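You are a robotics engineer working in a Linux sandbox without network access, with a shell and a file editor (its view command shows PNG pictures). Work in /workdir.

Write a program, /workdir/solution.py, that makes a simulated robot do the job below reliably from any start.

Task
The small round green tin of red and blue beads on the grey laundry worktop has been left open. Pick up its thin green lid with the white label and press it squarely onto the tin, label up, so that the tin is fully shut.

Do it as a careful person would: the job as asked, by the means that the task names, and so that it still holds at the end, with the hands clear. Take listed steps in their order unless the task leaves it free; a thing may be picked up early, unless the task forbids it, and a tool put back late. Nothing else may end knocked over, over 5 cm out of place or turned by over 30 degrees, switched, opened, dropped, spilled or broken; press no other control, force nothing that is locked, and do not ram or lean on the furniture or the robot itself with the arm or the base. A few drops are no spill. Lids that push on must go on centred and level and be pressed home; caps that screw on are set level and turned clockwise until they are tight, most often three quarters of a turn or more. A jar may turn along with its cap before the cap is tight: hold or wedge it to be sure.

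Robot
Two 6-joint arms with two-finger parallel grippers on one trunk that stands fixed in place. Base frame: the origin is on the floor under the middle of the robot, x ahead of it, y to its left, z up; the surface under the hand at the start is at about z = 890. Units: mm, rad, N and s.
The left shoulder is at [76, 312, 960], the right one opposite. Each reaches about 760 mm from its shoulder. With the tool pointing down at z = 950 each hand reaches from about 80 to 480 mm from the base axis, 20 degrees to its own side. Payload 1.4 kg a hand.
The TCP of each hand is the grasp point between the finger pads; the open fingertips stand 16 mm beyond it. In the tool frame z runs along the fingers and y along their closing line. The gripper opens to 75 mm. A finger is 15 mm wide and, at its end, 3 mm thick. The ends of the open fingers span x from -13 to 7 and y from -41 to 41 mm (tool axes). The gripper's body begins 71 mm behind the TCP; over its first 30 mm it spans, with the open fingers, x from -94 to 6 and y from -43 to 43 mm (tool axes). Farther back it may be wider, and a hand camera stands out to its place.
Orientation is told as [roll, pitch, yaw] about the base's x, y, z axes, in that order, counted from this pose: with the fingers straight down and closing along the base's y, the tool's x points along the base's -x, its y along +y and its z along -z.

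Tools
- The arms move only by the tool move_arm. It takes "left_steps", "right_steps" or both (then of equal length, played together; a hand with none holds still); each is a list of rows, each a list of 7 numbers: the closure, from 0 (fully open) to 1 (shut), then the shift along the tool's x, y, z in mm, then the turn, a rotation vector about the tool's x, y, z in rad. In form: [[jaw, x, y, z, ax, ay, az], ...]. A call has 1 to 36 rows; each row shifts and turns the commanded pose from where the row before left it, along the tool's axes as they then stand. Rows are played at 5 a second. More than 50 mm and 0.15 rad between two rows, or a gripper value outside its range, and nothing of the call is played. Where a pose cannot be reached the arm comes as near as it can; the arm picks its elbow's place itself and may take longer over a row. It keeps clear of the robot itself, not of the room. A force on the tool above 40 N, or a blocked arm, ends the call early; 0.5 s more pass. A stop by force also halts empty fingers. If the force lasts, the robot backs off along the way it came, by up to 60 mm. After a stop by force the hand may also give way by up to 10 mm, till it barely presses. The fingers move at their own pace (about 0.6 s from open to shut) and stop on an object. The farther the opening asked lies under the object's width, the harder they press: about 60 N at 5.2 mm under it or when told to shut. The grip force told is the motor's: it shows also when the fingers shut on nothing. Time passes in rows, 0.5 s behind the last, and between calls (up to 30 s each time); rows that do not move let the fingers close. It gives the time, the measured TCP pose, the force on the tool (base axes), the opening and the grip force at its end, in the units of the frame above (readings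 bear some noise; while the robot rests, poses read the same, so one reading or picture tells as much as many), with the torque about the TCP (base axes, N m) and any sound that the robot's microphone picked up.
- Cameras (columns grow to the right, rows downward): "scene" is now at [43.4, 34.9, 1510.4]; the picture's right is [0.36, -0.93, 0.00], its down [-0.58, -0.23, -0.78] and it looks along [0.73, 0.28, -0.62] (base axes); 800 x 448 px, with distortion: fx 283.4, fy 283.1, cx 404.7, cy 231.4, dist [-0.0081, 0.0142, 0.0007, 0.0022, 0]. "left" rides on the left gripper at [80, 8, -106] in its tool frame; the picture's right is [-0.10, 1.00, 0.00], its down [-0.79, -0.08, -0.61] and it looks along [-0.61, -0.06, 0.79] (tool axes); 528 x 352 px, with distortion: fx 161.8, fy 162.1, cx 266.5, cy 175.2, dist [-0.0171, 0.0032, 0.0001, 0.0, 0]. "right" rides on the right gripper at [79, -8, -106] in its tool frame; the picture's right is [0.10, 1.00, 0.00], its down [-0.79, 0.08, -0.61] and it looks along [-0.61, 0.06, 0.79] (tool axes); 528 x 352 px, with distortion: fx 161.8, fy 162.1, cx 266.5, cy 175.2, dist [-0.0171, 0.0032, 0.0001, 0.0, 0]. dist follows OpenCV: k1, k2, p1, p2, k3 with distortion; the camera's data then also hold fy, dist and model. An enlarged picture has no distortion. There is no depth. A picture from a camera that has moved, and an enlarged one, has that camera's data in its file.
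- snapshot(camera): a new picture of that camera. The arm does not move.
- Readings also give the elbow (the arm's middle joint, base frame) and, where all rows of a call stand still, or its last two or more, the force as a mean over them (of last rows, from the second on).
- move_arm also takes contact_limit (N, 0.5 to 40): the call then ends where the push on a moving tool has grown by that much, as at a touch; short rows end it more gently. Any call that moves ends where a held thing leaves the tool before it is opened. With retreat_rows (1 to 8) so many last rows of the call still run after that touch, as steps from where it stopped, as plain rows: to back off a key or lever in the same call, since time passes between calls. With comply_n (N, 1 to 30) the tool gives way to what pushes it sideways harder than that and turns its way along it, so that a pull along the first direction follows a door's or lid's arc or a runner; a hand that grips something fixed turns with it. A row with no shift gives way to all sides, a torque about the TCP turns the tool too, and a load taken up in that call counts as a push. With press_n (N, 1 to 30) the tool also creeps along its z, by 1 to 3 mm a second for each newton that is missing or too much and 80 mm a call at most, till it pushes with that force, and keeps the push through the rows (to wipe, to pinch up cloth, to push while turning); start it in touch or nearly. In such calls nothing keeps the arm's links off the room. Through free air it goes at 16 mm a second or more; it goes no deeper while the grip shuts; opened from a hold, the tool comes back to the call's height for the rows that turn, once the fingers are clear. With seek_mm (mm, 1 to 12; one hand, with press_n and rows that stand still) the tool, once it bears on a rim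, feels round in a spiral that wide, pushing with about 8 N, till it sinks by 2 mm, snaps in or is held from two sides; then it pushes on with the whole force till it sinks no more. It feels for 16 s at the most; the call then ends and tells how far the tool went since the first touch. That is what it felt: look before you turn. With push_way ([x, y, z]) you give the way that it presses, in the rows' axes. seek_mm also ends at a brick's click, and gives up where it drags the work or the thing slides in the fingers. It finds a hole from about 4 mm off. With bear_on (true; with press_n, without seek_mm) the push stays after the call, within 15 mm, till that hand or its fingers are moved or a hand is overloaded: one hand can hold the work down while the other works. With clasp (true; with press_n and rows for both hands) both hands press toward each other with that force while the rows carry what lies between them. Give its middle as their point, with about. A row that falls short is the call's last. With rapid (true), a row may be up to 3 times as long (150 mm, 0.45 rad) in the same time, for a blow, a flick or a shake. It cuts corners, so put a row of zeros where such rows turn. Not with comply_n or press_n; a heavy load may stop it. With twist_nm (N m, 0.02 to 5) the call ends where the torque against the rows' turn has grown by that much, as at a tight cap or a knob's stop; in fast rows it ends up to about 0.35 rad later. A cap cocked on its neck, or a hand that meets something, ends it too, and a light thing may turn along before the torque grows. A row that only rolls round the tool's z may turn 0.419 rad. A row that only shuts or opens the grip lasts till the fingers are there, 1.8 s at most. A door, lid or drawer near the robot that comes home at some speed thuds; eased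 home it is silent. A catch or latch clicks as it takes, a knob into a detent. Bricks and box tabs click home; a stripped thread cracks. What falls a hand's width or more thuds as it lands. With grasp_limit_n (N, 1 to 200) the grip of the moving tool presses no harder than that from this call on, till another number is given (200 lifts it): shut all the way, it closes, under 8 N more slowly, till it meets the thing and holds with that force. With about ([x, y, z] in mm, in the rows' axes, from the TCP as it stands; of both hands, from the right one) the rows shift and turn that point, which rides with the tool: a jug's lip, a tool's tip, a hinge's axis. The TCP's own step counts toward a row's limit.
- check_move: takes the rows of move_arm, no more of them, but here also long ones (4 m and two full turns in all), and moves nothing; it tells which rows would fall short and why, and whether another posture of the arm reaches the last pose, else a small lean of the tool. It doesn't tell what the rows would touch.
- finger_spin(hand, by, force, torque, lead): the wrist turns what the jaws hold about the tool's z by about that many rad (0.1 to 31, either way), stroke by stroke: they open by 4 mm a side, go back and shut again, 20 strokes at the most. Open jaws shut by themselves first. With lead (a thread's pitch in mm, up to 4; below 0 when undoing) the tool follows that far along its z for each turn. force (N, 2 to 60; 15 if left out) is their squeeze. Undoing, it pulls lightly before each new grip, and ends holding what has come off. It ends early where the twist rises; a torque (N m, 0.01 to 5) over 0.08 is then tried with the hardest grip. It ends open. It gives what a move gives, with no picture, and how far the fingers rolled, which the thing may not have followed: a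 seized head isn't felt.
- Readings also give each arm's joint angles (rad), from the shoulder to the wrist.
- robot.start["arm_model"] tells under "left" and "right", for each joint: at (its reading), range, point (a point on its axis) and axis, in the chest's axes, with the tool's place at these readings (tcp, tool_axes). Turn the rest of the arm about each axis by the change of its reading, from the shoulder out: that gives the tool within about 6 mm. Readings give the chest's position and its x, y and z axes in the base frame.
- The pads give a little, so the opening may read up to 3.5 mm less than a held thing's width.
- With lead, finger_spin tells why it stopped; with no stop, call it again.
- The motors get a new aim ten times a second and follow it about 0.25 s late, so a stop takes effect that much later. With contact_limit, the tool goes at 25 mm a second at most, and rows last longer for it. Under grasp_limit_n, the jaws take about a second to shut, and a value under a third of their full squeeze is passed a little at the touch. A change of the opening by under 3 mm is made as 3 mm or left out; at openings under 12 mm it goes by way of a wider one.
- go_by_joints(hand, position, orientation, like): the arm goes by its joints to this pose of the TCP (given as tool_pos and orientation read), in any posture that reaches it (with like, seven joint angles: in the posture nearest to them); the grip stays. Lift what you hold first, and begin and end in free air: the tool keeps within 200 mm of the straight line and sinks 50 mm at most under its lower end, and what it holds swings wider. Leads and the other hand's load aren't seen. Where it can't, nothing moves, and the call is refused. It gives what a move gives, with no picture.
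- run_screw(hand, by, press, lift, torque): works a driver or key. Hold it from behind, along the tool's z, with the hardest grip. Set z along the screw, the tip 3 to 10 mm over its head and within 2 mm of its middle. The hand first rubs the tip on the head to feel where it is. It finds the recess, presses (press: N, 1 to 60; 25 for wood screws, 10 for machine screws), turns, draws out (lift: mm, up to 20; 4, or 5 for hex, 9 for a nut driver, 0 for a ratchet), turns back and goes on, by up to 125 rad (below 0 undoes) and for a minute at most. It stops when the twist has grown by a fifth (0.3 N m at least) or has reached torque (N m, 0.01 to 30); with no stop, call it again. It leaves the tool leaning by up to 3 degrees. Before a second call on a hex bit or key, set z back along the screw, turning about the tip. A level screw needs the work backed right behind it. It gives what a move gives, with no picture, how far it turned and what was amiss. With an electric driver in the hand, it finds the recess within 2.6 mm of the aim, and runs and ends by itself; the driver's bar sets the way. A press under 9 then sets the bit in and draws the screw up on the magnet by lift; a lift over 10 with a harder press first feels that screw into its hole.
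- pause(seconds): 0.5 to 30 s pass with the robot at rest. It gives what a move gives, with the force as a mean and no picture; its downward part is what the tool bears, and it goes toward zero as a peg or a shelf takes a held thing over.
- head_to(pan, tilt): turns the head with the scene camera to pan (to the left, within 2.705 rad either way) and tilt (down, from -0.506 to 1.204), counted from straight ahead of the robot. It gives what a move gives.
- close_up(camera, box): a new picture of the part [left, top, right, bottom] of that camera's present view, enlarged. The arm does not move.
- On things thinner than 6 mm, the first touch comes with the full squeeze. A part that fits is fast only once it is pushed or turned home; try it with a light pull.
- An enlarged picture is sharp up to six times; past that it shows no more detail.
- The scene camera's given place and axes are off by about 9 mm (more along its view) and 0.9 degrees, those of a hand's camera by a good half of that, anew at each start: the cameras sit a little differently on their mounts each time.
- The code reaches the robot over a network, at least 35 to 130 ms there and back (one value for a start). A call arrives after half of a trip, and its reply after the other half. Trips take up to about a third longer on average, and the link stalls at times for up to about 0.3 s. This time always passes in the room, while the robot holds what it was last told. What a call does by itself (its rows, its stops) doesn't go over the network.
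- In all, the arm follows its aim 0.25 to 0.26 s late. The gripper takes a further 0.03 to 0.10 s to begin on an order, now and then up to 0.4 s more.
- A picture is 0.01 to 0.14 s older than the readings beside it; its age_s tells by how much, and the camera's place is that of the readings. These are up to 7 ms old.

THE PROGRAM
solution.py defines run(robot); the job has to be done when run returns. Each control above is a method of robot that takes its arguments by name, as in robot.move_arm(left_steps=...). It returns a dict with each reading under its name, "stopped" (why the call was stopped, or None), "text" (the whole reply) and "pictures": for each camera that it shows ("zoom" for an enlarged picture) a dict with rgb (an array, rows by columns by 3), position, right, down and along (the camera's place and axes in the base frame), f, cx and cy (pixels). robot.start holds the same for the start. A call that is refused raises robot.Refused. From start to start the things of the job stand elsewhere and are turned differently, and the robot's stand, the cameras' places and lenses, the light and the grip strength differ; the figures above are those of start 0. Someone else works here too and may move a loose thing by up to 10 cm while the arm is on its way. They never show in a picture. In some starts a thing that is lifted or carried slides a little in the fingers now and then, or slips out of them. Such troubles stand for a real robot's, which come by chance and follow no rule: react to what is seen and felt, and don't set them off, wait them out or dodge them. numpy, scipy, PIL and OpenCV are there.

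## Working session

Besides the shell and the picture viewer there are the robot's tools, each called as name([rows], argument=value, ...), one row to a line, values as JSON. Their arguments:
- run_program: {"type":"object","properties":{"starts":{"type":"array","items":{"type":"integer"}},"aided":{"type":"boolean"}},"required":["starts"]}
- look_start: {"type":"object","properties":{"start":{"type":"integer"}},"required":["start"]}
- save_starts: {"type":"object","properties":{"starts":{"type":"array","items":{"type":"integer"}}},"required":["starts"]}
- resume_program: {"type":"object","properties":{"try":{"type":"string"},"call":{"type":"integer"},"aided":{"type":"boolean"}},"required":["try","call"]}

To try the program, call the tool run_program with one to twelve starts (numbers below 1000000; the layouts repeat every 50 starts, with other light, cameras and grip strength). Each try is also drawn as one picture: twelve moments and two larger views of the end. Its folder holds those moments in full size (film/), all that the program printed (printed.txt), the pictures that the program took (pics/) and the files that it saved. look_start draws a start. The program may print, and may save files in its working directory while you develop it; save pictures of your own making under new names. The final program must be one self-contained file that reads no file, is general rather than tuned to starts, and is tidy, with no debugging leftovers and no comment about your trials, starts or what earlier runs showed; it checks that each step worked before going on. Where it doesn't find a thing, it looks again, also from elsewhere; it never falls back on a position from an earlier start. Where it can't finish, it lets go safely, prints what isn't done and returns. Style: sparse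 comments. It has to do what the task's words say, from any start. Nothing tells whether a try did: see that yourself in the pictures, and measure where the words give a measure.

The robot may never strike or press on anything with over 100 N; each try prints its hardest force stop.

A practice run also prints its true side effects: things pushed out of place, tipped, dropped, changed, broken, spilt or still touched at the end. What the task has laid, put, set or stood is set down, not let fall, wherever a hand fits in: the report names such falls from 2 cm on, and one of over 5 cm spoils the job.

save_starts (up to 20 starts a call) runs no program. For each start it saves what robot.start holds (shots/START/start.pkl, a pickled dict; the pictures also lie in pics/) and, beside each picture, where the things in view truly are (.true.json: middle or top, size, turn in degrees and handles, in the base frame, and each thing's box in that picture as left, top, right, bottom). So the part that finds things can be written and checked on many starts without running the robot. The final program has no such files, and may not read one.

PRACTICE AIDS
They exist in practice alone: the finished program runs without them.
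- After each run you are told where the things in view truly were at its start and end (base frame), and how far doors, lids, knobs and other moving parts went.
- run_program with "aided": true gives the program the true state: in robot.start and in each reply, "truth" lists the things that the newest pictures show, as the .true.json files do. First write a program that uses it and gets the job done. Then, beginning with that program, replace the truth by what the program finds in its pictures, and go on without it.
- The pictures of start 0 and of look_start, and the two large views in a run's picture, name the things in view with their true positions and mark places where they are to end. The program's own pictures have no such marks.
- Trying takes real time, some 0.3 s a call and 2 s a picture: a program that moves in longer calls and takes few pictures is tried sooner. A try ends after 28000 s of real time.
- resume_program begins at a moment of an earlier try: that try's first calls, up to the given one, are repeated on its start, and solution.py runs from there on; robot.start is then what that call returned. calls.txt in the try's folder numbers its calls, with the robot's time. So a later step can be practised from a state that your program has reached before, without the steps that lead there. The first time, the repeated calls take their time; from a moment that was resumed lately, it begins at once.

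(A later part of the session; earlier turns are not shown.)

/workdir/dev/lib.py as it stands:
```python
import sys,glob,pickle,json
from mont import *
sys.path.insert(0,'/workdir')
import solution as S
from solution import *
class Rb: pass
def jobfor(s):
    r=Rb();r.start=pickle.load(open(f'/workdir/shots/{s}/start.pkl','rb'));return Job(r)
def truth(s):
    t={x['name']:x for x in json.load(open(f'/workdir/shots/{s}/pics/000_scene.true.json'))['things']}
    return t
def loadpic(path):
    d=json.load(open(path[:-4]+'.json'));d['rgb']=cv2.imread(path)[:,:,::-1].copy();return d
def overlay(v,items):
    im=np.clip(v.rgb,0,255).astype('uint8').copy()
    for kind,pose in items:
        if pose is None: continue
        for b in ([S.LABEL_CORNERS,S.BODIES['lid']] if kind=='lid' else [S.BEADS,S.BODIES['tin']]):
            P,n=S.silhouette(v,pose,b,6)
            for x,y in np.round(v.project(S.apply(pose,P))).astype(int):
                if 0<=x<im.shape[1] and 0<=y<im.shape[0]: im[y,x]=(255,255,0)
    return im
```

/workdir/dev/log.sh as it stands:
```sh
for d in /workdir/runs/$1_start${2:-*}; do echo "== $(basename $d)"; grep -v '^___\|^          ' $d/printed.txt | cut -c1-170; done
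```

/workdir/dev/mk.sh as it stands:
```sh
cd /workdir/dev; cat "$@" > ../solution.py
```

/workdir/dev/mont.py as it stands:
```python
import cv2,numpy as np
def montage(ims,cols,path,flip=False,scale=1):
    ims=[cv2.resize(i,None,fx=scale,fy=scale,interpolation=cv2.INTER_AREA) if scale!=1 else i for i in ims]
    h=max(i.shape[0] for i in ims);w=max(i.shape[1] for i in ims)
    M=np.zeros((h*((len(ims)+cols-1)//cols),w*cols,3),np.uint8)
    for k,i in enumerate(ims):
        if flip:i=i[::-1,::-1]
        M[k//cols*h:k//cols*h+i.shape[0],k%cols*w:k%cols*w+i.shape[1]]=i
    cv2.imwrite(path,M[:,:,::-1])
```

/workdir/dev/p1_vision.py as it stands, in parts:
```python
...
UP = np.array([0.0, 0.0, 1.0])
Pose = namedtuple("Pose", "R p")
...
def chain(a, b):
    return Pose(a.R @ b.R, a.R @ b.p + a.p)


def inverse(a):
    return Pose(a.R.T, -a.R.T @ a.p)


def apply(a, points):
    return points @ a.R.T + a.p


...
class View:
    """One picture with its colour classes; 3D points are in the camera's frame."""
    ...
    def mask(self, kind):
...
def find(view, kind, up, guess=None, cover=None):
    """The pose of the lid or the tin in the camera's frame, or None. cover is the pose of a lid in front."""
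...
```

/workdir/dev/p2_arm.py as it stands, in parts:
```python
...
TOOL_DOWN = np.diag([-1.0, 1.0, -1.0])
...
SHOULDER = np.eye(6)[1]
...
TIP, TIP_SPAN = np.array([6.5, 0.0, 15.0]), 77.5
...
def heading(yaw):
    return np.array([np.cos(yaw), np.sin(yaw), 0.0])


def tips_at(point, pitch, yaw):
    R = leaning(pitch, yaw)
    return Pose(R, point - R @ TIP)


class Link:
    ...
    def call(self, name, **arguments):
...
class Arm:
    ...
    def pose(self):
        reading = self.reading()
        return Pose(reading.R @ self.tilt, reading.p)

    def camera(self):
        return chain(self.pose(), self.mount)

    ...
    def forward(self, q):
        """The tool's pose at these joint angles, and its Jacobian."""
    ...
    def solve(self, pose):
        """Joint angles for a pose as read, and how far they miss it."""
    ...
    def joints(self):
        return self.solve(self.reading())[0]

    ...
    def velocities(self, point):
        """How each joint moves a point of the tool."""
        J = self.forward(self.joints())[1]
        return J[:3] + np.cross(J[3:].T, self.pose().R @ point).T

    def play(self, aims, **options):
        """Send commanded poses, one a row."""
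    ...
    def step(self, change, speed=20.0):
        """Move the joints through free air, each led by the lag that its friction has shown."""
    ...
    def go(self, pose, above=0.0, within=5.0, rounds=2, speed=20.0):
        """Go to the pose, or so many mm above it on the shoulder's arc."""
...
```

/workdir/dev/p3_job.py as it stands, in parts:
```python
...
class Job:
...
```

```bash
cd /workdir/dev; sh log.sh 024
```

```text
== 024_start4
elbow
 want 1.9 err -0.6 z -0.1 later [0.  0.1] q 0.75 [  8 -11   0] [ 3 -3 -4] lag [ 20 -22   6]
 want -1.0 err -1.8 z -7.6 later [-0.  -0.1] q 0.77 [0 6 0] [ 1 18 -3] lag [ 3 -5  5]
 want 2.9 err 0.0 z -2.2 later [0.1 0.3] q 0.76 [  0 -16   0] [  2 -16   0] lag [  2 -14   1]
 want -1.4 err 1.0 z -1.5 later [0. 0.] q 0.76 [-9  9  0] [-3  3 -1] lag [-17   5   2]
 want -1.7 err 1.5 z -1.2 later [-0.  0.] q 0.76 [-9 10  0] [-1  1  0] lag [-23  13   1]
 want 2.6 err -1.1 z -1.2 later [1.5 0.4] q 0.76 [  8 -16   0] [ 6 -9  0] lag [ 20 -21   1]
 want -1.6 err -0.2 z -1.3 later [-0.  -0.1] q 0.76 [-8 10  0] [-7 13 -2] lag [-18   2   3]
 want -2.0 err -0.1 z 0.3 later [-0.1  0. ] q 0.77 [-10  12   0] [-11  13   1] lag [-16   2   1]
 want 0.8 err 2.9 z 9.3 later [0.1 0.1] q 0.75 [ 0 -5  0] [  3 -29   8] lag [-1  6 -7]
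 want -1.9 err -0.8 z -3.6 later [-0.  -0.1] q 0.76 [ 7 12  0] [10 19 -6] lag [17 -5  7]
 want 1.5 err -0.3 z 0.0 later [ 0.2 -0.2] q 0.74 [ 0 -8  0] [  5 -21  12] lag [ -4   9 -11]
 want -2.5 err -0.5 z -1.9 later [-0.1 -0.1] q 0.76 [-11  16   0] [-9 18  0] lag [-18   5   1]
 want -1.4 err -1.4 z -2.5 later [0.  0.4] q 0.77 [-9  9  0] [-8 11  5] lag [-19   5  -3]
 want 1.0 err -2.1 z -3.8 later [-0.  -0.1] q 0.77 [ 0 -6  0] [1 2 3] lag [-1 -4 -2]
cart
 want 1.6 err 1.2 z 5.3 later [-0.5 -1.4] q 0.75 [  6 -22  10] [  0 -27  11] lag [ 5  0 -2]
 want 1.2 err -1.2 z 1.1 later [0. 0.] q 0.76 [ 15 -17   8] [  0  11 -10] lag [ 19 -27  13]
 want 1.3 err 0.2 z 1.8 later [0.  0.2] q 0.72 [ 12 -18   8] [ 16 -34  20] lag [ 14 -12   1]
 want 2.4 err 0.6 z 0.3 later [-0.  0.] q 0.70 [ 23 -36  17] [ 15 -19   0] lag [ 22 -28  17]
 want -1.3 err 1.3 z 0.5 later [-0.  -0.1] q 0.70 [-11  21 -10] [ 0 -1  1] lag [11 -6  7]
 want -1.8 err -0.6 z -6.7 later [0.1 0.3] q 0.72 [-15  28 -13] [-1 23 -8] lag [-3 -1  3]
 want -3.0 err 1.0 z -7.8 later [-0.  -0.1] q 0.74 [-34  45 -21] [-8 17 -4] lag [-30  30 -16]
 want 2.9 err -2.5 z -4.3 later [0.1 0.2] q 0.73 [ 10 -42  20] [-3 -5  3] lag [-17  -8   1]
 want 2.4 err 2.5 z 10.9 later [0.1 0.2] q 0.69 [ 12 -35  16] [  0 -43  15] lag [-6  3  0]
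 want -1.9 err -3.4 z -2.9 later [0.8 1.7] q 0.75 [  1  31 -14] [-11  61 -26] lag [  5 -24  10]
 want 1.3 err 0.5 z 4.6 later [0.1 0.5] q 0.72 [  9 -19   9] [ -1 -14   4] lag [ 13 -20  11]
 want -1.1 err -0.4 z -0.2 later [0.1 0.4] q 0.73 [ 0 16 -7] [ 8 -1  6] lag [ 7 -8  1]
 want 1.9 err -0.0 z 1.8 later [0.2 0.7] q 0.72 [ 15 -28  13] [  7 -16   4] lag [ 18 -24  13]
 want -1.0 err 1.0 z -0.6 later [-0.   0.1] q 0.73 [-4 15 -7] [ 1  9 -8] lag [ 15 -19  16]
cartlead
 want -2.1 err -2.3 z -2.6 later [-0.  -0.2] q 0.78 [-18  32 -15] [-27  54 -23] lag [-10 -15   5]
 want 2.5 err -1.8 z -3.6 later [-0.1 -0.3] q 0.75 [ 14 -34  15] [ 12 -20  13] lag [ 20 -11   9]
 want 2.1 err -1.7 z -5.6 later [0.1 0.1] q 0.74 [ 10 -30  14] [ 11 -16  10] lag [ 18 -19  11]
 want 2.8 err 0.0 z -2.7 later [0.4 0.1] q 0.70 [ 13 -41  19] [ 18 -43  20] lag [ 14 -12   8]
 want 0.8 err -0.0 z -1.8 later [0.  0.1] q 0.67 [  3 -13   6] [  7 -17  10] lag [11 -9  5]
 want -1.9 err -1.8 z -7.0 later [0.  0.1] q 0.73 [-20  31 -15] [-18  50 -22] lag [-14 -12   9]
 want 1.8 err -2.0 z -6.9 later [0.  0.1] q 0.72 [  3 -26  12] [ 2 -4  5] lag [ 14 -32  16]
 want 0.8 err -2.6 z 0.1 later [0.  0.1] q 0.73 [ -4 -13   6] [-15   3   8] lag [ -3 -28  11]
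 want 2.2 err 0.4 z 3.2 later [-0.   0.1] q 0.68 [ 18 -32  15] [ 21 -49  26] lag [11  4  1]
 want 2.7 err -1.2 z -2.0 later [0.2 0.4] q 0.62 [ 29 -44  20] [ 35 -53  31] lag [ 5  6 -1]
 want 2.1 err -1.8 z -0.9 later [-0.   0.2] q 0.59 [ 18 -38  18] [ 16 -37  26] lag [9 1 2]
 want -2.6 err -2.1 z -7.8 later [0.  0.1] q 0.62 [-30  54 -26] [-8 31 -2] lag [-29  29 -17]
 want 1.9 err -2.6 z -3.9 later [-0.  -0.3] q 0.58 [  6 -36  17] [ 10 -37  31] lag [ 5  3 -5]
 want 1.9 err -2.0 z -2.0 later [-0.  -0.1] q 0.56 [ 14 -39  19] [  6 -21  16] lag [ 14 -15  10]
20 through [ 687.6 -361.9  905.9] 110.6
   # 113.9 stopped in row 14 (right hand): the arm was blocked (hand on something outside); the commanded pose is now the measured one
30 the right arm did not finish a move (stopped in row 14 (right hand): the arm was blocked (hand on something outside); the commanded pose is now the measured one)
   # 117.5 stopped in row 12 (right hand): the arm was blocked (hand on something outside); the commanded pose is now the measured one
38 the right arm did not finish a move (stopped in row 12 (right hand): the arm was blocked (hand on something outside); the commanded pose is now the measured one)
   # 120.8 stopped in row 10 (right hand): the arm was blocked (hand on something outside); the commanded pose is now the measured one
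46 the right arm did not finish a move (stopped in row 10 (right hand): the arm was blocked (hand on something outside); the commanded pose is now the measured one)
```

```bash
cd /workdir/dev; cat > x8.py <<'EOF'

def run(robot):
    job = Job(robot); arm = job.arms[1]
    yaw = -0.1
    base = arm.points[0] * [1, 1, 0] + [0, 0, 925]
    r, pitch = 640, np.radians(47)
    arm.go(tips_at(base + r * heading(yaw), pitch, yaw), 20, speed=30)
    rng = np.random.default_rng(1)
    def state():
        p = apply(arm.pose(), TIP) - arm.points[0]
        return np.array([np.linalg.norm(p), p[2]])
    rho0, z0 = state()
    plain = arm.glide
    def by_joints(q, speed=0):
        arm.aim = arm.forward(q)[0]
        arm.link.call("go_by_joints", hand=arm.side, position=arm.aim.p.tolist(), orientation=Rotation.from_matrix(arm.aim.R @ TOOL_DOWN).as_euler("xyz").tolist(), like=np.insert(q, 2, 0).tolist())
    def trailing(q, speed=0):
        plain(q); arm.play([arm.aim] * 5)
    for mode, g in (("joints", by_joints), ("trail", trailing)):
        print(mode); arm.glide = g
        for k in range(18):
            want = rng.uniform(0.7, 3) * (np.sign(rho0 - state()[0]) if abs(rho0 - state()[0]) > 1 else rng.choice([-1, 1]))
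            s0, q0, J = state(), arm.joints(), arm.velocities(TIP)
            gap = want * heading(yaw) + (z0 - s0[1]) * UP
            change = np.linalg.solve(J[:, :3], gap)
            change = np.r_[change * (abs(change) > [0.0007, 0.006, 0.0018]), 0, 0, 0]
            t0 = arm.link.readings["clock"]
            arm.step(change)
            s1 = state(); q1 = arm.joints(); t1 = arm.link.readings["clock"]
            arm.link.call("pause", seconds=0.5)
            print(f" want {want:.1f} err {s1[0]-s0[0]-want:.1f} z {s1[1]-z0:.1f} later {(state()-s1).round(1)} t {t1-t0:.1f}", (change[1:4] * 1000).round().astype(int), ((q1 - q0)[1:4] * 1000).round().astype(int), "lag", ((arm.solve(arm.aim)[0] - q1)[1:4] * 1000).round().astype(int))
    arm.glide = by_joints
    for dz in (-15, 15, -15, 15, -15, 15):
        q0 = arm.joints(); t0 = arm.link.readings["clock"]
        arm.step(SHOULDER * dz / -640); print("vert", dz, ((arm.joints() - q0) * 1000).round().astype(int), round(arm.link.readings["clock"] - t0, 1))
    arm.glide = plain
    for dz in (-15, 15, -15, 15, -15, 15):
        q0 = arm.joints()
        arm.step(SHOULDER * dz / -640, 8); print("vert plain", dz, ((arm.joints() - q0) * 1000).round().astype(int))
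    print(" " * 2000 + ".")
EOF
sh mk.sh p1_vision.py p2_arm.py p3_job.py x8.py
```

```text
(no output)
```

run_program(starts=[4])

```text
start 4: the program ran to its end; ended at 135 s after 122 calls; force stops 0; side effects: none; picture: runs/025_start4/film.png
truly, at the start (base frame, mm): small notions tin middle [628.0, 6.0, 899.0], turned 97.0 degrees; thimble middle [517.0, -200.0, 900.0], turned 90.0 degrees; sock middle [547.0, 395.0, 895.0], its own corners (two of the hem, then the upper outer ends) [[699.0, 513.0, 899.0], [497.0, 470.0, 892.0], [432.0, 232.0, 893.0], [511.0, 218.0, 894.0]], the middle of its top edge [576.0, 438.0, 892.0], 100% lying open; laundry capsule middle [795.0, -183.0, 898.0], turned 151.0 degrees; laundry capsule middle [793.0, -122.0, 899.0], turned 131.0 degrees; washing machine program dial middle [296.0, -95.0, 776.0], turned to -0.0 degrees (shut 0.0, open 315.0); notions tin lid middle [470.0, 70.0, 892.0], turned 90.0 degrees; laundry capsule middle [800.0, -57.0, 898.0], turned 111.0 degrees; laundry capsule middle [793.0, 0.0, 899.0], turned 90.0 degrees
truly, at the end (base frame, mm): small notions tin middle [628.0, 6.0, 899.0], turned 97.0 degrees; laundry capsule middle [795.0, -183.0, 898.0], turned 151.0 degrees; thimble middle [517.0, -200.0, 900.0], turned 90.0 degrees; laundry capsule middle [793.0, -122.0, 899.0], turned 131.0 degrees; laundry capsule middle [800.0, -57.0, 898.0], turned 111.0 degrees; sock middle [547.0, 395.0, 895.0], its own corners (two of the hem, then the upper outer ends) [[699.0, 513.0, 899.0], [497.0, 470.0, 892.0], [432.0, 232.0, 893.0], [511.0, 218.0, 894.0]], the middle of its top edge [576.0, 438.0, 892.0], 100% lying open; laundry capsule middle [793.0, 0.0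, 899.0], turned 90.0 degrees
truly, parts that move: washing machine program dial turns from 0 (shut) to 315 (open) degrees: -0 at the start, -0 to -0 on the way, -0 at the end
] t 2.3 [  0 -12   0] [ -2   1 -10] lag [ -4 -18  11]
vert -15 [-1  7 10 -5 -1 -1] 2.9
vert 15 [  0 -21   5  -2   1   0] 1.9
vert -15 [ 0 15  0  4 -1  0] 2.9
vert 15 [  0 -21   4   4   2   1] 1.9
vert -15 [ 0 20  1 -2 -1 -2] 1.8
vert 15 [  1 -33  11   1   1   2] 3.0
vert plain -15 [-1 22 11 -2 -2 -1]
vert plain 15 [ -1 -18 -19  18   0   0]
vert plain -15 [  1  15  33 -19   0   2]
vert plain 15 [  0 -29   3   6   0   0]
vert plain -15 [ 0 40  5  3 -3 -1]
vert plain 15 [  0 -26   8  -1   2   0]
                                                                                                                                                                                                                                                                                                                                                                                                                                                                                                                                                                                                                                                                                                                                                                                                                                                                                                                                                                                                                                                                                                                                                                                                                                                                                                                                                                                                                                                                                                                                                                                                                                                                                                                                                                                            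                                                                                                                                                                                                                                                                                    .
```

```bash
cd /workdir/dev; sh log.sh 025
```

```text
== 025_start4
joints
 want 1.9 err 0.7 z -0.8 later [0.1 0.3] t 0.8 [  8 -11   0] [ 16 -25   7] lag [ 8  2 -6]
 want -1.0 err -1.9 z -8.4 later [-0.1 -0.1] t 1.8 [0 6 0] [ 2 18 -2] lag [-2 -4  4]
 want 2.9 err 0.6 z 0.3 later [0. 0.] t 1.8 [  0 -16   0] [  2 -27   7] lag [-2  7 -6]
 want -1.4 err -2.0 z -6.9 later [0.  0.1] t 1.8 [0 9 0] [-2 22 -3] lag [ 2 -7  4]
 want -1.7 err -0.4 z -5.8 later [0.  0.2] t 0.8 [-18  12   0] [-9  9  3] lag [-21   9  -2]
 want 1.6 err -1.3 z -8.1 later [0.  0.2] t 0.8 [ 0 -9  0] [ 1  8 -9] lag [ -4 -14  10]
 want 2.0 err -2.0 z -8.0 later [0. 0.] t 0.8 [  0 -10   0] [ 0  1 -1] lag [-3 -9  2]
 want 0.8 err -1.1 z -6.3 later [0.5 1.2] t 0.8 [-11  -3   0] [-5  3 -1] lag [-23  -6   2]
 want 2.4 err -0.9 z -4.0 later [-0.   0.1] t 0.8 [  0 -14   0] [ -1   3 -10] lag [ -4 -18  11]
 want 1.9 err -0.8 z -1.7 later [-0.   0.2] t 0.7 [  0 -11   0] [  3 -13   5] lag [-8 -1 -4]
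 want -1.5 err 0.8 z 0.0 later [-0.  -0.2] t 0.8 [-8  9  0] [-6  5  0] lag [-23  12   2]
 want 1.4 err 0.2 z 5.6 later [0.  0.2] t 0.8 [ 0 -9  0] [  1 -19   9] lag [-6  9 -7]
 want -1.7 err -0.6 z 0.1 later [-1.  -2.5] t 0.8 [ 0 10  0] [-1 18 -4] lag [-4  3  6]
 want 1.0 err -1.4 z -2.5 later [ 0.1 -0.1] t 0.8 [ 0 -6  0] [-3  5 -2] lag [-3 -6  4]
 want 1.6 err -0.8 z 1.8 later [-0.  -0.1] t 0.8 [  0 -10   0] [  1 -15  10] lag [-6  9 -8]
 want 1.2 err -1.1 z -2.1 later [0.  0.2] t 0.8 [ 8 -7  0] [ 7  0 -1] lag [12 -1  3]
 want -2.4 err -1.5 z -3.6 later [-0.  -0.1] t 0.8 [-13  15   0] [-8 14  7] lag [-27  11  -6]
 want 1.3 err -2.3 z -4.8 later [-0.  0.] t 0.7 [ 0 -8  0] [-3  8 -2] lag [ -4 -10   3]
trail
 want 1.8 err -1.8 z -4.6 later [0. 0.] t 2.3 [  0 -10   0] [ 0 -1  1] lag [-7 -6  1]
 want 3.0 err -1.4 z 0.1 later [0.  0.1] t 2.3 [  0 -17   0] [ -1 -11   3] lag [-6 -3 -2]
 want 2.9 err -0.9 z 0.3 later [0. 0.] t 2.4 [ 12 -18   0] [ 6 -9 -2] lag [ 18 -10   4]
 want 2.4 err 0.4 z -1.6 later [-0.  -0.1] t 2.4 [ 10 -14   0] [ 24 -38  16] lag [  1  18 -15]
 want 1.9 err -2.0 z -1.2 later [0.  0.1] t 2.3 [  0 -12   0] [ 0 -2  2] lag [-9 -2 -1]
 want -1.1 err 0.2 z 1.2 later [0.  0.1] t 2.3 [-6  7  0] [-5  0  5] lag [-26  18  -3]
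 want -2.9 err -2.3 z 0.3 later [0.  0.1] t 2.3 [-10  18   0] [-15  23   7] lag [-20   8  -6]
 want 1.0 err -2.1 z -3.1 later [-0.1  0. ] t 2.3 [ 0 -6  0] [-1 11 -5] lag [ -7 -11   7]
 want 2.1 err -2.1 z -3.0 later [0. 0.] t 2.4 [  0 -12   0] [ 0 -1  0] lag [-8 -7  1]
 want 2.5 err -1.1 z 1.2 later [0.1 0.1] t 2.4 [  0 -15   0] [  2 -16   7] lag [-10   5  -6]
 want 2.1 err -0.2 z 1.1 later [0. 0.] t 2.3 [ 11 -13   0] [ 11 -19   5] lag [ 7 10 -4]
 want 2.8 err -2.2 z -3.6 later [0. 0.] t 2.3 [ 13 -18   0] [12 -7  1] lag [ 8 -2  0]
 want 0.8 err -1.3 z -5.1 later [0. 0.] t 2.3 [ 0 -4  0] [-3 12 -7] lag [ -4 -14   9]
 want 1.9 err -0.4 z -0.9 later [0. 0.] t 2.5 [  0 -11   0] [ -1 -10   2] lag [-7 -1  0]
 want 1.8 err -0.4 z -0.4 later [-0.1  0. ] t 2.4 [  0 -11   0] [ -2   6 -11] lag [ -6 -17  13]
 want 0.8 err -0.9 z -0.8 later [0. 0.] t 2.3 [ 0 -5  0] [-1  3 -2] lag [ -7 -10   4]
 want 2.2 err -2.6 z -4.2 later [0. 0.] t 2.3 [  8 -13   0] [ 1  9 -6] lag [ 14 -25   8]
 want 2.1 err -0.1 z -1.6 later [0. 0.] t 2.3 [  0 -12   0] [ -2   1 -10] lag [ -4 -18  11]
vert -15 [-1  7 10 -5 -1 -1] 2.9
vert 15 [  0 -21   5  -2   1   0] 1.9
vert -15 [ 0 15  0  4 -1  0] 2.9
vert 15 [  0 -21   4   4   2   1] 1.9
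vert -15 [ 0 20  1 -2 -1 -2] 1.8
vert 15 [  1 -33  11   1   1   2] 3.0
vert plain -15 [-1 22 11 -2 -2 -1]
vert plain 15 [ -1 -18 -19  18   0   0]
vert plain -15 [  1  15  33 -19   0   2]
vert plain 15 [  0 -29   3   6   0   0]
vert plain -15 [ 0 40  5  3 -3 -1]
vert plain 15 [  0 -26   8  -1   2   0]
```

```bash
cd /workdir/dev; cat > an16.py <<'EOF'
from lib import *
# track the lid through a run, print shares, and show chosen pictures
run=sys.argv[1];a,b=int(sys.argv[2]),int(sys.argv[3]);show=sys.argv[4].split(',') if len(sys.argv)>4 else []
last=None;lastw=None;ims=[];tin=None
for f in sorted(glob.glob(f'../runs/{run}/pics/*_zoom.png')):
    n=int(f[-12:-9])
    if not a<=n<=b: continue
    v=View(loadpic(f))
    if v.size[0]>600: continue
    up=v.camera.R.T@UP
    res=[]
    for g in (last and chain(inverse(v.camera),last), None if last is None else chain(inverse(v.camera),chain(Pose(v.camera.R@np.eye(3),v.camera.p),Pose(np.eye(3),np.zeros(3)))) and None):
        pass
    import solution
    d=json.load(open(f[:-4]+'.json'))
    p=find(v,'lid',up,last and chain(inverse(v.camera),last));sh=find.share
    if lastw is not None:
        # the same place relative to the hand: undo the zoom's own turn
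        pass
    if p: last=chain(v.camera,p)
    t=find(v,'tin',up,tin and chain(inverse(v.camera),tin),p);st=find.share
    if t: tin=chain(v.camera,t)
    print(n,f"lid {sh:.2f} tin {st:.2f}",end='; ')
    if str(n) in show: ims+=[overlay(v,[('lid',p),('tin',t)]), np.dstack([v.mask('black')*255,v.mask('green')*255,v.mask('beads')*255]).astype('uint8')]
if ims: montage(ims,2,'../pics/a.png',flip=True,scale=1.2)
EOF
python an16.py 023_start4 20 60;echo; python an16.py 023_start6 20 80; echo; grep -n "" ../runs/023_start6/calls.txt | sed -n '100,150p' | cut -d: -f2 | tr '\n' ';'
```

```text
20 lid 0.92 tin 0.00; 23 lid 0.85 tin 0.00; 26 lid 0.88 tin 0.00; 28 lid 0.85 tin 0.00; 31 lid 0.71 tin 0.00; 33 lid 0.73 tin 0.00; 36 lid 0.63 tin 0.00; 39 lid 0.17 tin 0.13; 43 lid 0.00 tin 0.80; 45 lid 0.00 tin 0.80; 48 lid 0.06 tin 0.32; 49 lid 0.00 tin 0.32; 
22 lid 0.90 tin 0.95; 26 lid 0.90 tin 0.68; 31 lid 0.89 tin 0.81; 33 lid 0.90 tin 0.75; 36 lid 0.79 tin 0.50; 39 lid 0.77 tin 0.50; 41 lid 0.68 tin 0.41; 44 lid 0.23 tin 0.44; 48 lid 0.25 tin 0.75; 52 lid 0.24 tin 0.84; 54 lid 0.18 tin 0.79; 59 lid 0.00 tin 0.45; 63 lid 0.00 tin 0.87; 68 lid 0.10 tin 0.57; 72 lid 0.00 tin 0.49; 73 lid 0.00 tin 0.51; 
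100 97.1 s close_up;101 100.1 s move_arm;102 101.2 s pause;103 101.2 s close_up;104 102.8 s move_arm;105 103.9 s pause;106 103.9 s close_up;107 104.8 s move_arm;108 104.9 s close_up;109 106.0 s move_arm;110 107.8 s move_arm;111 107.8 s close_up;112 108.7 s move_arm;113 108.7 s close_up;114 110.0 s move_arm;115 110.0 s close_up;116 111.6 s move_arm;117 112.6 s pause;118 112.7 s close_up;119 115.4 s move_arm;120 116.5 s pause;121 116.5 s close_up;122 117.8 s move_arm;123 118.8 s pause;124 118.9 s close_up;125 119.0 s close_up;126 120.1 s move_arm;127 121.1 s pause;128 122.2 s pause;129 122.2 s close_up;130 123.6 s move_arm;131 124.7 s pause;132 125.7 s pause;133 125.8 s close_up;134 126.0 s close_up;135 127.2 s move_arm;136 128.2 s pause;137 128.3 s close_up;138 128.4 s close_up;139 131.7 s move_arm;140 132.7 s pause;141 134.1 s move_arm;142 135.2 s pause;143 135.9 s move_arm;144 137.3 s move_arm;145 138.3 s pause;146 139.3 s move_arm;147 140.8 s move_arm;148 141.8 s pause;149 143.2 s move_arm;150 144.2 s pause;
```

```bash
cd /workdir/dev; cat > sp.py <<'EOF'
from lib import *
ims=[]
for a in sys.argv[1:]:
    run,ns=a.split(':')
    for n in ns.split(','):
        f=glob.glob(f'../runs/{run}/pics/{int(n):03d}_*.png')[0];v=View(loadpic(f))
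        ims.append((np.clip(v.rgb/255,0,1)**0.7*255).astype('uint8'))
montage(ims,3,'../pics/a.png',flip=True,scale=1)
EOF
ls ../runs/023_start6/pics | grep png | tail -22 | tr '\n' ' '; python sp.py 023_start4:39,45,48 023_start6:68,72,73
```

```text
108_scene.png 109_zoom.png 110_zoom.png 114_left.png 115_zoom.png 116_left.png 117_zoom.png 120_zoom.png 124_zoom.png 126_zoom.png 129_zoom.png 132_zoom.png 134_zoom.png 137_zoom.png 141_zoom.png 144_zoom.png 145_zoom.png 150_zoom.png 154_zoom.png 155_zoom.png 158_zoom.png 159_zoom.png 
```

View /workdir/pics/a.png

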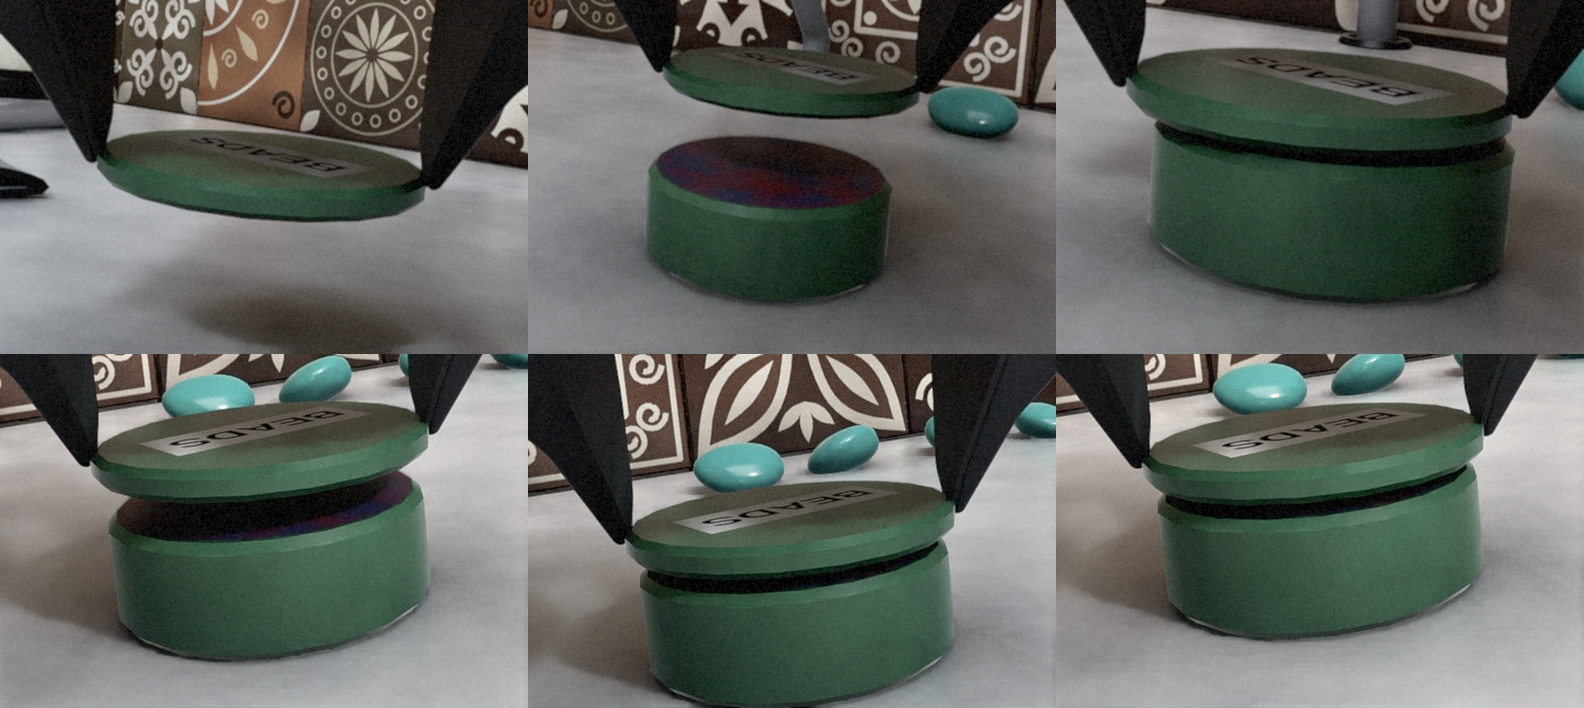

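```bash
cd /workdir/dev; ls; cat mk.sh; wc -l p1_vision.py p2_arm.py p3_job.py; cat p1_vision.py
```

```text
__pycache__
an1.py
an10.py
an11.py
an12.py
an13.py
an14.py
an15.py
an16.py
an2.py
an3.py
an4.py
an5.py
an6.py
an7.py
an8.py
an9.py
draw.py
kin0.py
lib.py
lib0.py
log.sh
mk.sh
mont.py
off.py
old
p1_vision.py
p2_arm.py
p3_job.py
show.py
sol16.py
sp.py
vis0.py
x1.py
x2.py
x3.py
x4.py
x5.py
x6.py
x7.py
x8.py
xc.py
cd /workdir/dev; cat "$@" > ../solution.py
  305 p1_vision.py
  370 p2_arm.py
  371 p3_job.py
 1046 total
"""Pick up the green lid and press it onto the tin of beads.

Lengths are in mm. A pose is a pair (rotation matrix, position). The lid's and
the tin's own frames have their origin in the middle of their top face, z up.
"""
from collections import namedtuple
from contextlib import suppress

import cv2
import numpy as np
from scipy import ndimage, stats
from scipy.spatial.transform import Rotation

TABLE_Z = 890.0
LID_R, LID_H = 29.0, 5.0
TIN_R, TIN_H = 27.5, 18.0
BEVEL, FACETS = 1.5, 20
LABEL = np.array([19.4, 7.8])
UP = np.array([0.0, 0.0, 1.0])

Pose = namedtuple("Pose", "R p")


def turn(vector):
    return cv2.Rodrigues(np.asarray(vector, float))[0]


def rotvec(R):
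    return Rotation.from_matrix(R).as_rotvec()


def unit(v):
    return v / (np.linalg.norm(v, axis=-1, keepdims=True) + 1e-12)


def angle(a, b):
    return np.arctan2(np.linalg.norm(np.cross(a, b)), a @ b)


def aligning(a, b):
    """The shortest rotation that takes direction a to direction b."""
    return turn(unit(np.cross(a, b)) * angle(a, b))


def chain(a, b):
    return Pose(a.R @ b.R, a.R @ b.p + a.p)


def inverse(a):
    return Pose(a.R.T, -a.R.T @ a.p)


def apply(a, points):
    return points @ a.R.T + a.p


def ring(radius, z, n=FACETS):
    a = np.arange(n) * 2 * np.pi / n
    return np.c_[radius * np.cos(a), radius * np.sin(a), np.full(n, z)]


def bevelled(radius, height):
    return np.vstack([ring(radius - BEVEL, 0), ring(radius, -BEVEL),
                      ring(radius, BEVEL - height), ring(radius - BEVEL, -height)])


BODIES = {"lid": bevelled(LID_R, LID_H), "tin": bevelled(TIN_R, TIN_H)}
BEADS = ring(25.8, 0.2, 60)
LABEL_CORNERS = np.c_[np.array([[1, 1], [-1, 1], [-1, -1], [1, -1]]) * LABEL, np.zeros(4)]


# ---------------------------------------------------------------- seeing

class View:
    """One picture with its colour classes; 3D points are in the camera's frame."""

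    def __init__(self, picture):
        rgb = picture["rgb"].astype(np.float32)
        self.size = np.array(rgb.shape[1::-1])
        self.f = np.array([picture["f"], picture.get("fy", picture["f"])])
        self.centre = np.array([picture["cx"], picture["cy"]])
        axes = np.c_[picture["right"], picture["down"], picture["along"]]
        self.camera = Pose(turn(rotvec(axes)), np.array(picture["position"], float))
        soft = cv2.GaussianBlur(rgb, (0, 0), 0.9)
        few = soft[::4, ::4].reshape(-1, 3)
        grey = few[(np.ptp(few, axis=1) < 0.09 * few.sum(1)) & (few.sum(1) > 170)]
        white = np.median(grey, axis=0) if len(grey) > 50 else np.full(3, 128.0)
        gain = (white.mean() / white).astype(np.float32)
        self.rgb = rgb * gain
        r, g, b = np.moveaxis(soft * gain, 2, 0)
        total = r + g + b + 25
        self.light = (r + g + b) / np.float32(white.sum())
        self.green = np.minimum(g - 0.6 * r - 0.4 * b, 3 * (g - np.maximum(r, b))) / total
        self.teal = (b - r) / total
        self.bead = (np.maximum(r, b) - g - 3 * np.maximum(g - b - 3, 0)) / total

    def project(self, points):
        return points[..., :2] / points[..., 2:] * self.f + self.centre

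    def ray(self, pixels):
        xy = (np.asarray(pixels, float) - self.centre) / self.f
        return np.concatenate([xy, np.ones_like(xy[..., :1])], axis=-1)

    def inside(self, pixels, margin=0):
        return np.all((pixels >= margin) & (pixels <= self.size - 1 - margin), axis=-1)

    def profiles(self, image, pixels, normals, offsets):
        at = (pixels[:, None] + normals[:, None] * np.asarray(offsets)[None, :, None]).astype(np.float32)
        return cv2.remap(np.asarray(image, np.float32), at[..., 0], at[..., 1], cv2.INTER_LINEAR,
                         borderMode=cv2.BORDER_REPLICATE)

    def mask(self, kind):
        if kind == "beads":
            return self.bead > 0.06
        green = (self.green > 0.035) & (self.teal < 0.13)
        if kind == "green":
            return green
        if kind == "black":
            return (self.light < 0.3) & ~green & (self.bead < 0.06)
        return ~green & (self.bead < 0.06)

    def class_edges(self, mask, pixels, normals, reach):
        """Offsets along the normals at which the mask is left, and whether it is."""
        offsets = np.arange(-reach - 3, reach + 3.1)
        rows = self.profiles(mask, pixels, normals, offsets)
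        step = rows[:, :-5] + rows[:, 1:-4] + rows[:, 2:-3] - rows[:, 3:-2] - rows[:, 4:-1] - rows[:, 5:]
        where = offsets[2:-3] + 0.5
        best = (step - abs(where) / reach).argmax(1)
        return where[best], step[np.arange(len(rows)), best] > 1.5

    def sharp_edges(self, pixels, normals, reach=2.0, hue_only=False):
        """Sub-pixel offsets of the steepest change of colour, and its size."""
        offsets = np.arange(-reach - 1.5, reach + 1.6, 0.5)
        along = normals[:, ::-1] * [1, -1]
        rows = sum(self.profiles(self.rgb, pixels + k * along, normals, offsets) for k in (-1, 0, 1)) / 3
        rows = np.where(np.reshape(hue_only, (-1, 1, 1)), rows @ np.array([[-0.6], [1.0], [-0.4]]), rows)
        change = rows[:, :3].mean(1) - rows[:, -3:].mean(1)
        slope = -ndimage.gaussian_filter1d((rows * unit(change)[:, None]).sum(2), 1.3, axis=1, order=1)
        i = slope[:, 3:-3].argmax(1) + 3
        a, b, c = (slope[np.arange(len(i)), i + k] for k in (-1, 0, 1))
        shift = np.clip((a - c) / np.minimum(a - 2 * b + c, -1e-6), -2, 2)
        return offsets[i] + 0.25 * shift, np.linalg.norm(change, axis=1)


def blobs(mask, least):
    found = cv2.findContours(mask.astype(np.uint8), cv2.RETR_LIST, cv2.CHAIN_APPROX_NONE)[0]
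    found = [c for c in found if -cv2.contourArea(c, True) >= least]
    return sorted(found, key=cv2.contourArea, reverse=True)[:40]


def filled(view, outline, grow=0):
    image = np.zeros(view.size[::-1], np.uint8)
    hull = cv2.convexHull(np.round(outline).astype(np.int32))
    cv2.fillConvexPoly(image, hull, 1)
    if grow:
        cv2.polylines(image, [hull], True, 1, 2 * int(grow))
    return image > 0


def label_outlines(view):
    """Pale patches with green around them."""
    green = view.mask("green")
    within = np.zeros_like(green)
    for outline in blobs(green, 20):
        within |= filled(view, outline)
    pale = ndimage.binary_erosion(within) & view.mask("pale")
    found = []
    for outline in blobs(ndimage.binary_opening(pale, np.ones((2, 2))), 4):
        patch = filled(view, outline)
        around = filled(view, outline, max(2, 0.06 * np.sqrt(patch.sum()))) & ~patch
        if green[around].mean() > 0.6 and np.percentile(view.light[patch], 70) > 1.2 * np.median(view.light[around]):
            found.append(outline[:, 0].astype(float))
    return found


def bead_outlines(view):
    """Patches of red and blue beside some green."""
    green = view.mask("green")
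    found = []
    for outline in blobs(view.mask("beads"), 12):
        patch = filled(view, outline)
        tint = view.teal[patch]
        around = filled(view, outline, max(3, 0.15 * np.sqrt(patch.sum()))) & ~patch
        if tint.min() < -0.1 and tint.max() > -0.02 and np.ptp(tint) > 0.15 and green[around].mean() > 0.04:
            found.append(outline[:, 0].astype(float))
    return found


OUTLINES = {"lid": label_outlines, "tin": bead_outlines}


def silhouette(view, pose, body, spacing=3.0):
    """Evenly spread points of a convex body's outline, and their outward normals in the picture."""
    pixels = view.project(apply(pose, body))
    order = cv2.convexHull(pixels.astype(np.float32), returnPoints=False)[:, 0]
    a, b = order, np.roll(order, -1)
    sides = pixels[b] - pixels[a]
    lengths = np.linalg.norm(sides, axis=1)
    ends = np.cumsum(lengths)
    along = np.linspace(0, ends[-1], int(np.clip(ends[-1] / spacing, 24, 320)), endpoint=False) + 0.5
    i = np.minimum(np.searchsorted(ends, along), len(ends) - 1)
    share = (1 - (ends[i] - along) / np.maximum(lengths[i], 1e-9))[:, None]
    return body[a[i]] * (1 - share) + body[b[i]] * share, unit(sides[i] @ np.array([[0, -1], [1, 0]]))


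def track(view, pose, kind, up, hidden, reaches):
    """Fit the lid or the tin to the picture's edges. Returns the share of edges that agree, and the pose.

    up is the expected normal and hidden marks covered pixels. Each of the reaches is one pass that
    seeks the edges so many pixels away; 0 is a sub-pixel pass.
    """
    green, black = view.mask("green"), view.mask("black")
    body = BODIES[kind]
    # Seen at a low angle, the far half of the lid mirrors the room and loses its colour.
    parts = [(LABEL_CORNERS, ~green & ~black, "all"), (body, green | black, "far")] if kind == "lid" else \
        [(BEADS, view.mask("beads") | black, "all")]
    parts += [(body, green, "near"), (body[FACETS:2 * FACETS], green, "crease")]
    for reach in reaches:
        if not 60 < pose.p[2] < LID_R * view.f[0] / 30:
            return 0.0, pose
        eye = inverse(pose).p
        samples = []
        for part, mask, which in parts[:-1] if reach else parts:
            P, n = silhouette(view, pose, part)
            px = view.project(apply(pose, P))
            facing = unit(P[:, :2]) @ unit(eye[:2]) - np.hypot(*P.T[:2]) / np.hypot(*eye[:2])
            clear = {"all": True, "far": facing < -0.3, "near": facing >= -0.3, "crease": facing > 0}[which]
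            clear &= view.inside(px, 4) & (view.profiles(hidden, px, n, [-3, 0, 3]).max(1) < 0.5)
            foot = P[:, 2] < body[-1, 2] + 1.01 * BEVEL
            wall = (P[:, 2] < -1.01 * BEVEL) & ~foot
            if reach:
                offset, found = view.class_edges(mask, px, n, reach)
            else:
                offset, contrast = view.sharp_edges(px, n, hue_only=foot)
                found = (contrast > 8) & (view.profiles(mask, px, n, [-5, -3, -2]).max(1) > 0.5)
            backed = view.profiles(black, px, n, [3, 6]).min(1) > 0.5
            weight = np.select([wall, foot], [0.15, 0.4], 1.0) * clear
            samples.append((P, n, px + n * offset[:, None], weight * (found & ~backed), weight * (1 - 0.6 * backed)))
        P, n, edge, weight, expected = map(np.concatenate, zip(*samples))
        if np.count_nonzero(weight) < 20:
            return 0.0, pose
        prior = np.array([0.02, 0.02, 0.02, 60, 60, 1e4 if reach and kind == "tin" else 1])
        for _ in range(4):
            X = apply(pose, P)
            miss = ((edge - view.project(X)) * n).sum(1)
            pull = n * view.f / X[:, 2:]
            pull = np.c_[pull, -(pull * X[:, :2]).sum(1) / X[:, 2]]
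            J = np.c_[pull, np.cross(P, pull @ pose.R)]
            root = np.sqrt(weight) / (1 + (miss / max(0.5 * reach, 0.6)) ** 2)
            lean = np.r_[0, 0, 0, np.cross(UP, pose.R.T @ up)]
            step = np.linalg.lstsq(np.vstack([J * root[:, None], np.diag(prior)]),
                                   np.r_[miss * root, prior * lean], rcond=None)[0]
            pose = Pose(pose.R @ turn(step[3:]), pose.p + step[:3])
    return (weight * (abs(miss) < 1.2)).sum() / expected.sum(), pose


def lid_guesses(view, up, hidden):
    """Poses that put the label's corners on those of a pale patch."""
    guesses = []
    for outline in label_outlines(view)[:2]:
        hull = cv2.convexHull(outline.astype(np.float32))
        quads = (cv2.approxPolyDP(hull, slack * cv2.arcLength(hull, True), True)[:, 0]
                 for slack in np.arange(0.01, 0.12, 0.005))
        for quad in [q for q in quads if len(q) == 4][:1]:
            for order in ([3, 2, 1, 0], [0, 3, 2, 1]):
                _, turns, shifts, _ = cv2.solvePnPGeneric(LABEL_CORNERS, view.ray(quad[order])[:, :2].copy(),
                                                          np.eye(3), None, flags=cv2.SOLVEPNP_IPPE)
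                guesses += [Pose(turn(r.ravel()), t.ravel()) for r, t in zip(turns, shifts) if np.isfinite(r).all()]
    return sorted((g for g in guesses if angle(g.R[:, 2], up) < 1.0), key=lambda g: angle(g.R[:, 2], up))[:3]


def tin_guesses(view, up, hidden):
    """Poses that put the beads' edge, or the tin's foot, on the near side of a patch as wide as it."""
    whole = ndimage.binary_closing(view.mask("green") | view.mask("beads"), iterations=2) & ~hidden
    rims = [(outline, TIN_R - BEVEL, 0) for outline in bead_outlines(view)[:1]]
    rims += [(outline[:, 0], TIN_R - 0.5, TIN_H - BEVEL) for outline in blobs(whole, 600)[:2]]
    guesses = []
    for outline, radius, depth in rims:
        rays = unit(view.ray(outline))
        across = unit(np.cross(rays.mean(0), up))
        ahead = np.cross(up, across)
        sideways = rays @ across
        distance = 2 * radius / np.ptp(sideways)
        nearest = rays[np.arctan2(rays @ up, rays @ ahead).argmin()]
        nearest = unit(nearest + across * ((sideways.min() + sideways.max()) / 2 - nearest @ across))
        rim = nearest * (distance - radius * nearest @ ahead - 0.5 * depth * nearest @ up)
        guesses.append(Pose(aligning(UP, up), rim + radius * ahead + depth * up))
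    return guesses


def find(view, kind, up, guess=None, cover=None):
    """The pose of the lid or the tin in the camera's frame, or None. cover is the pose of a lid in front."""
    hidden = np.zeros(view.size[::-1], bool)
    if cover:
        hidden = filled(view, view.project(apply(cover, BODIES["lid"])), 3)
    fits = []
    for start in ([guess] if guess else []) + (lid_guesses if kind == "lid" else tin_guesses)(view, up, hidden):
        _, rough = track(view, start, kind, up, hidden, (16, 8, 5, 3))
        for spin in [0] if kind == "lid" else np.arange(3) * 2 * np.pi / (3 * FACETS):
            fits.append(track(view, Pose(rough.R @ turn(UP * spin), rough.p), kind, up, hidden, (0, 0, 0, 0)))
        if max(share for share, _ in fits) > 0.75:
            break
    share, pose = max(fits, key=lambda fit: fit[0], default=(0, None))
    find.share = share  # dbg
    return pose if share > 0.5 else None
```

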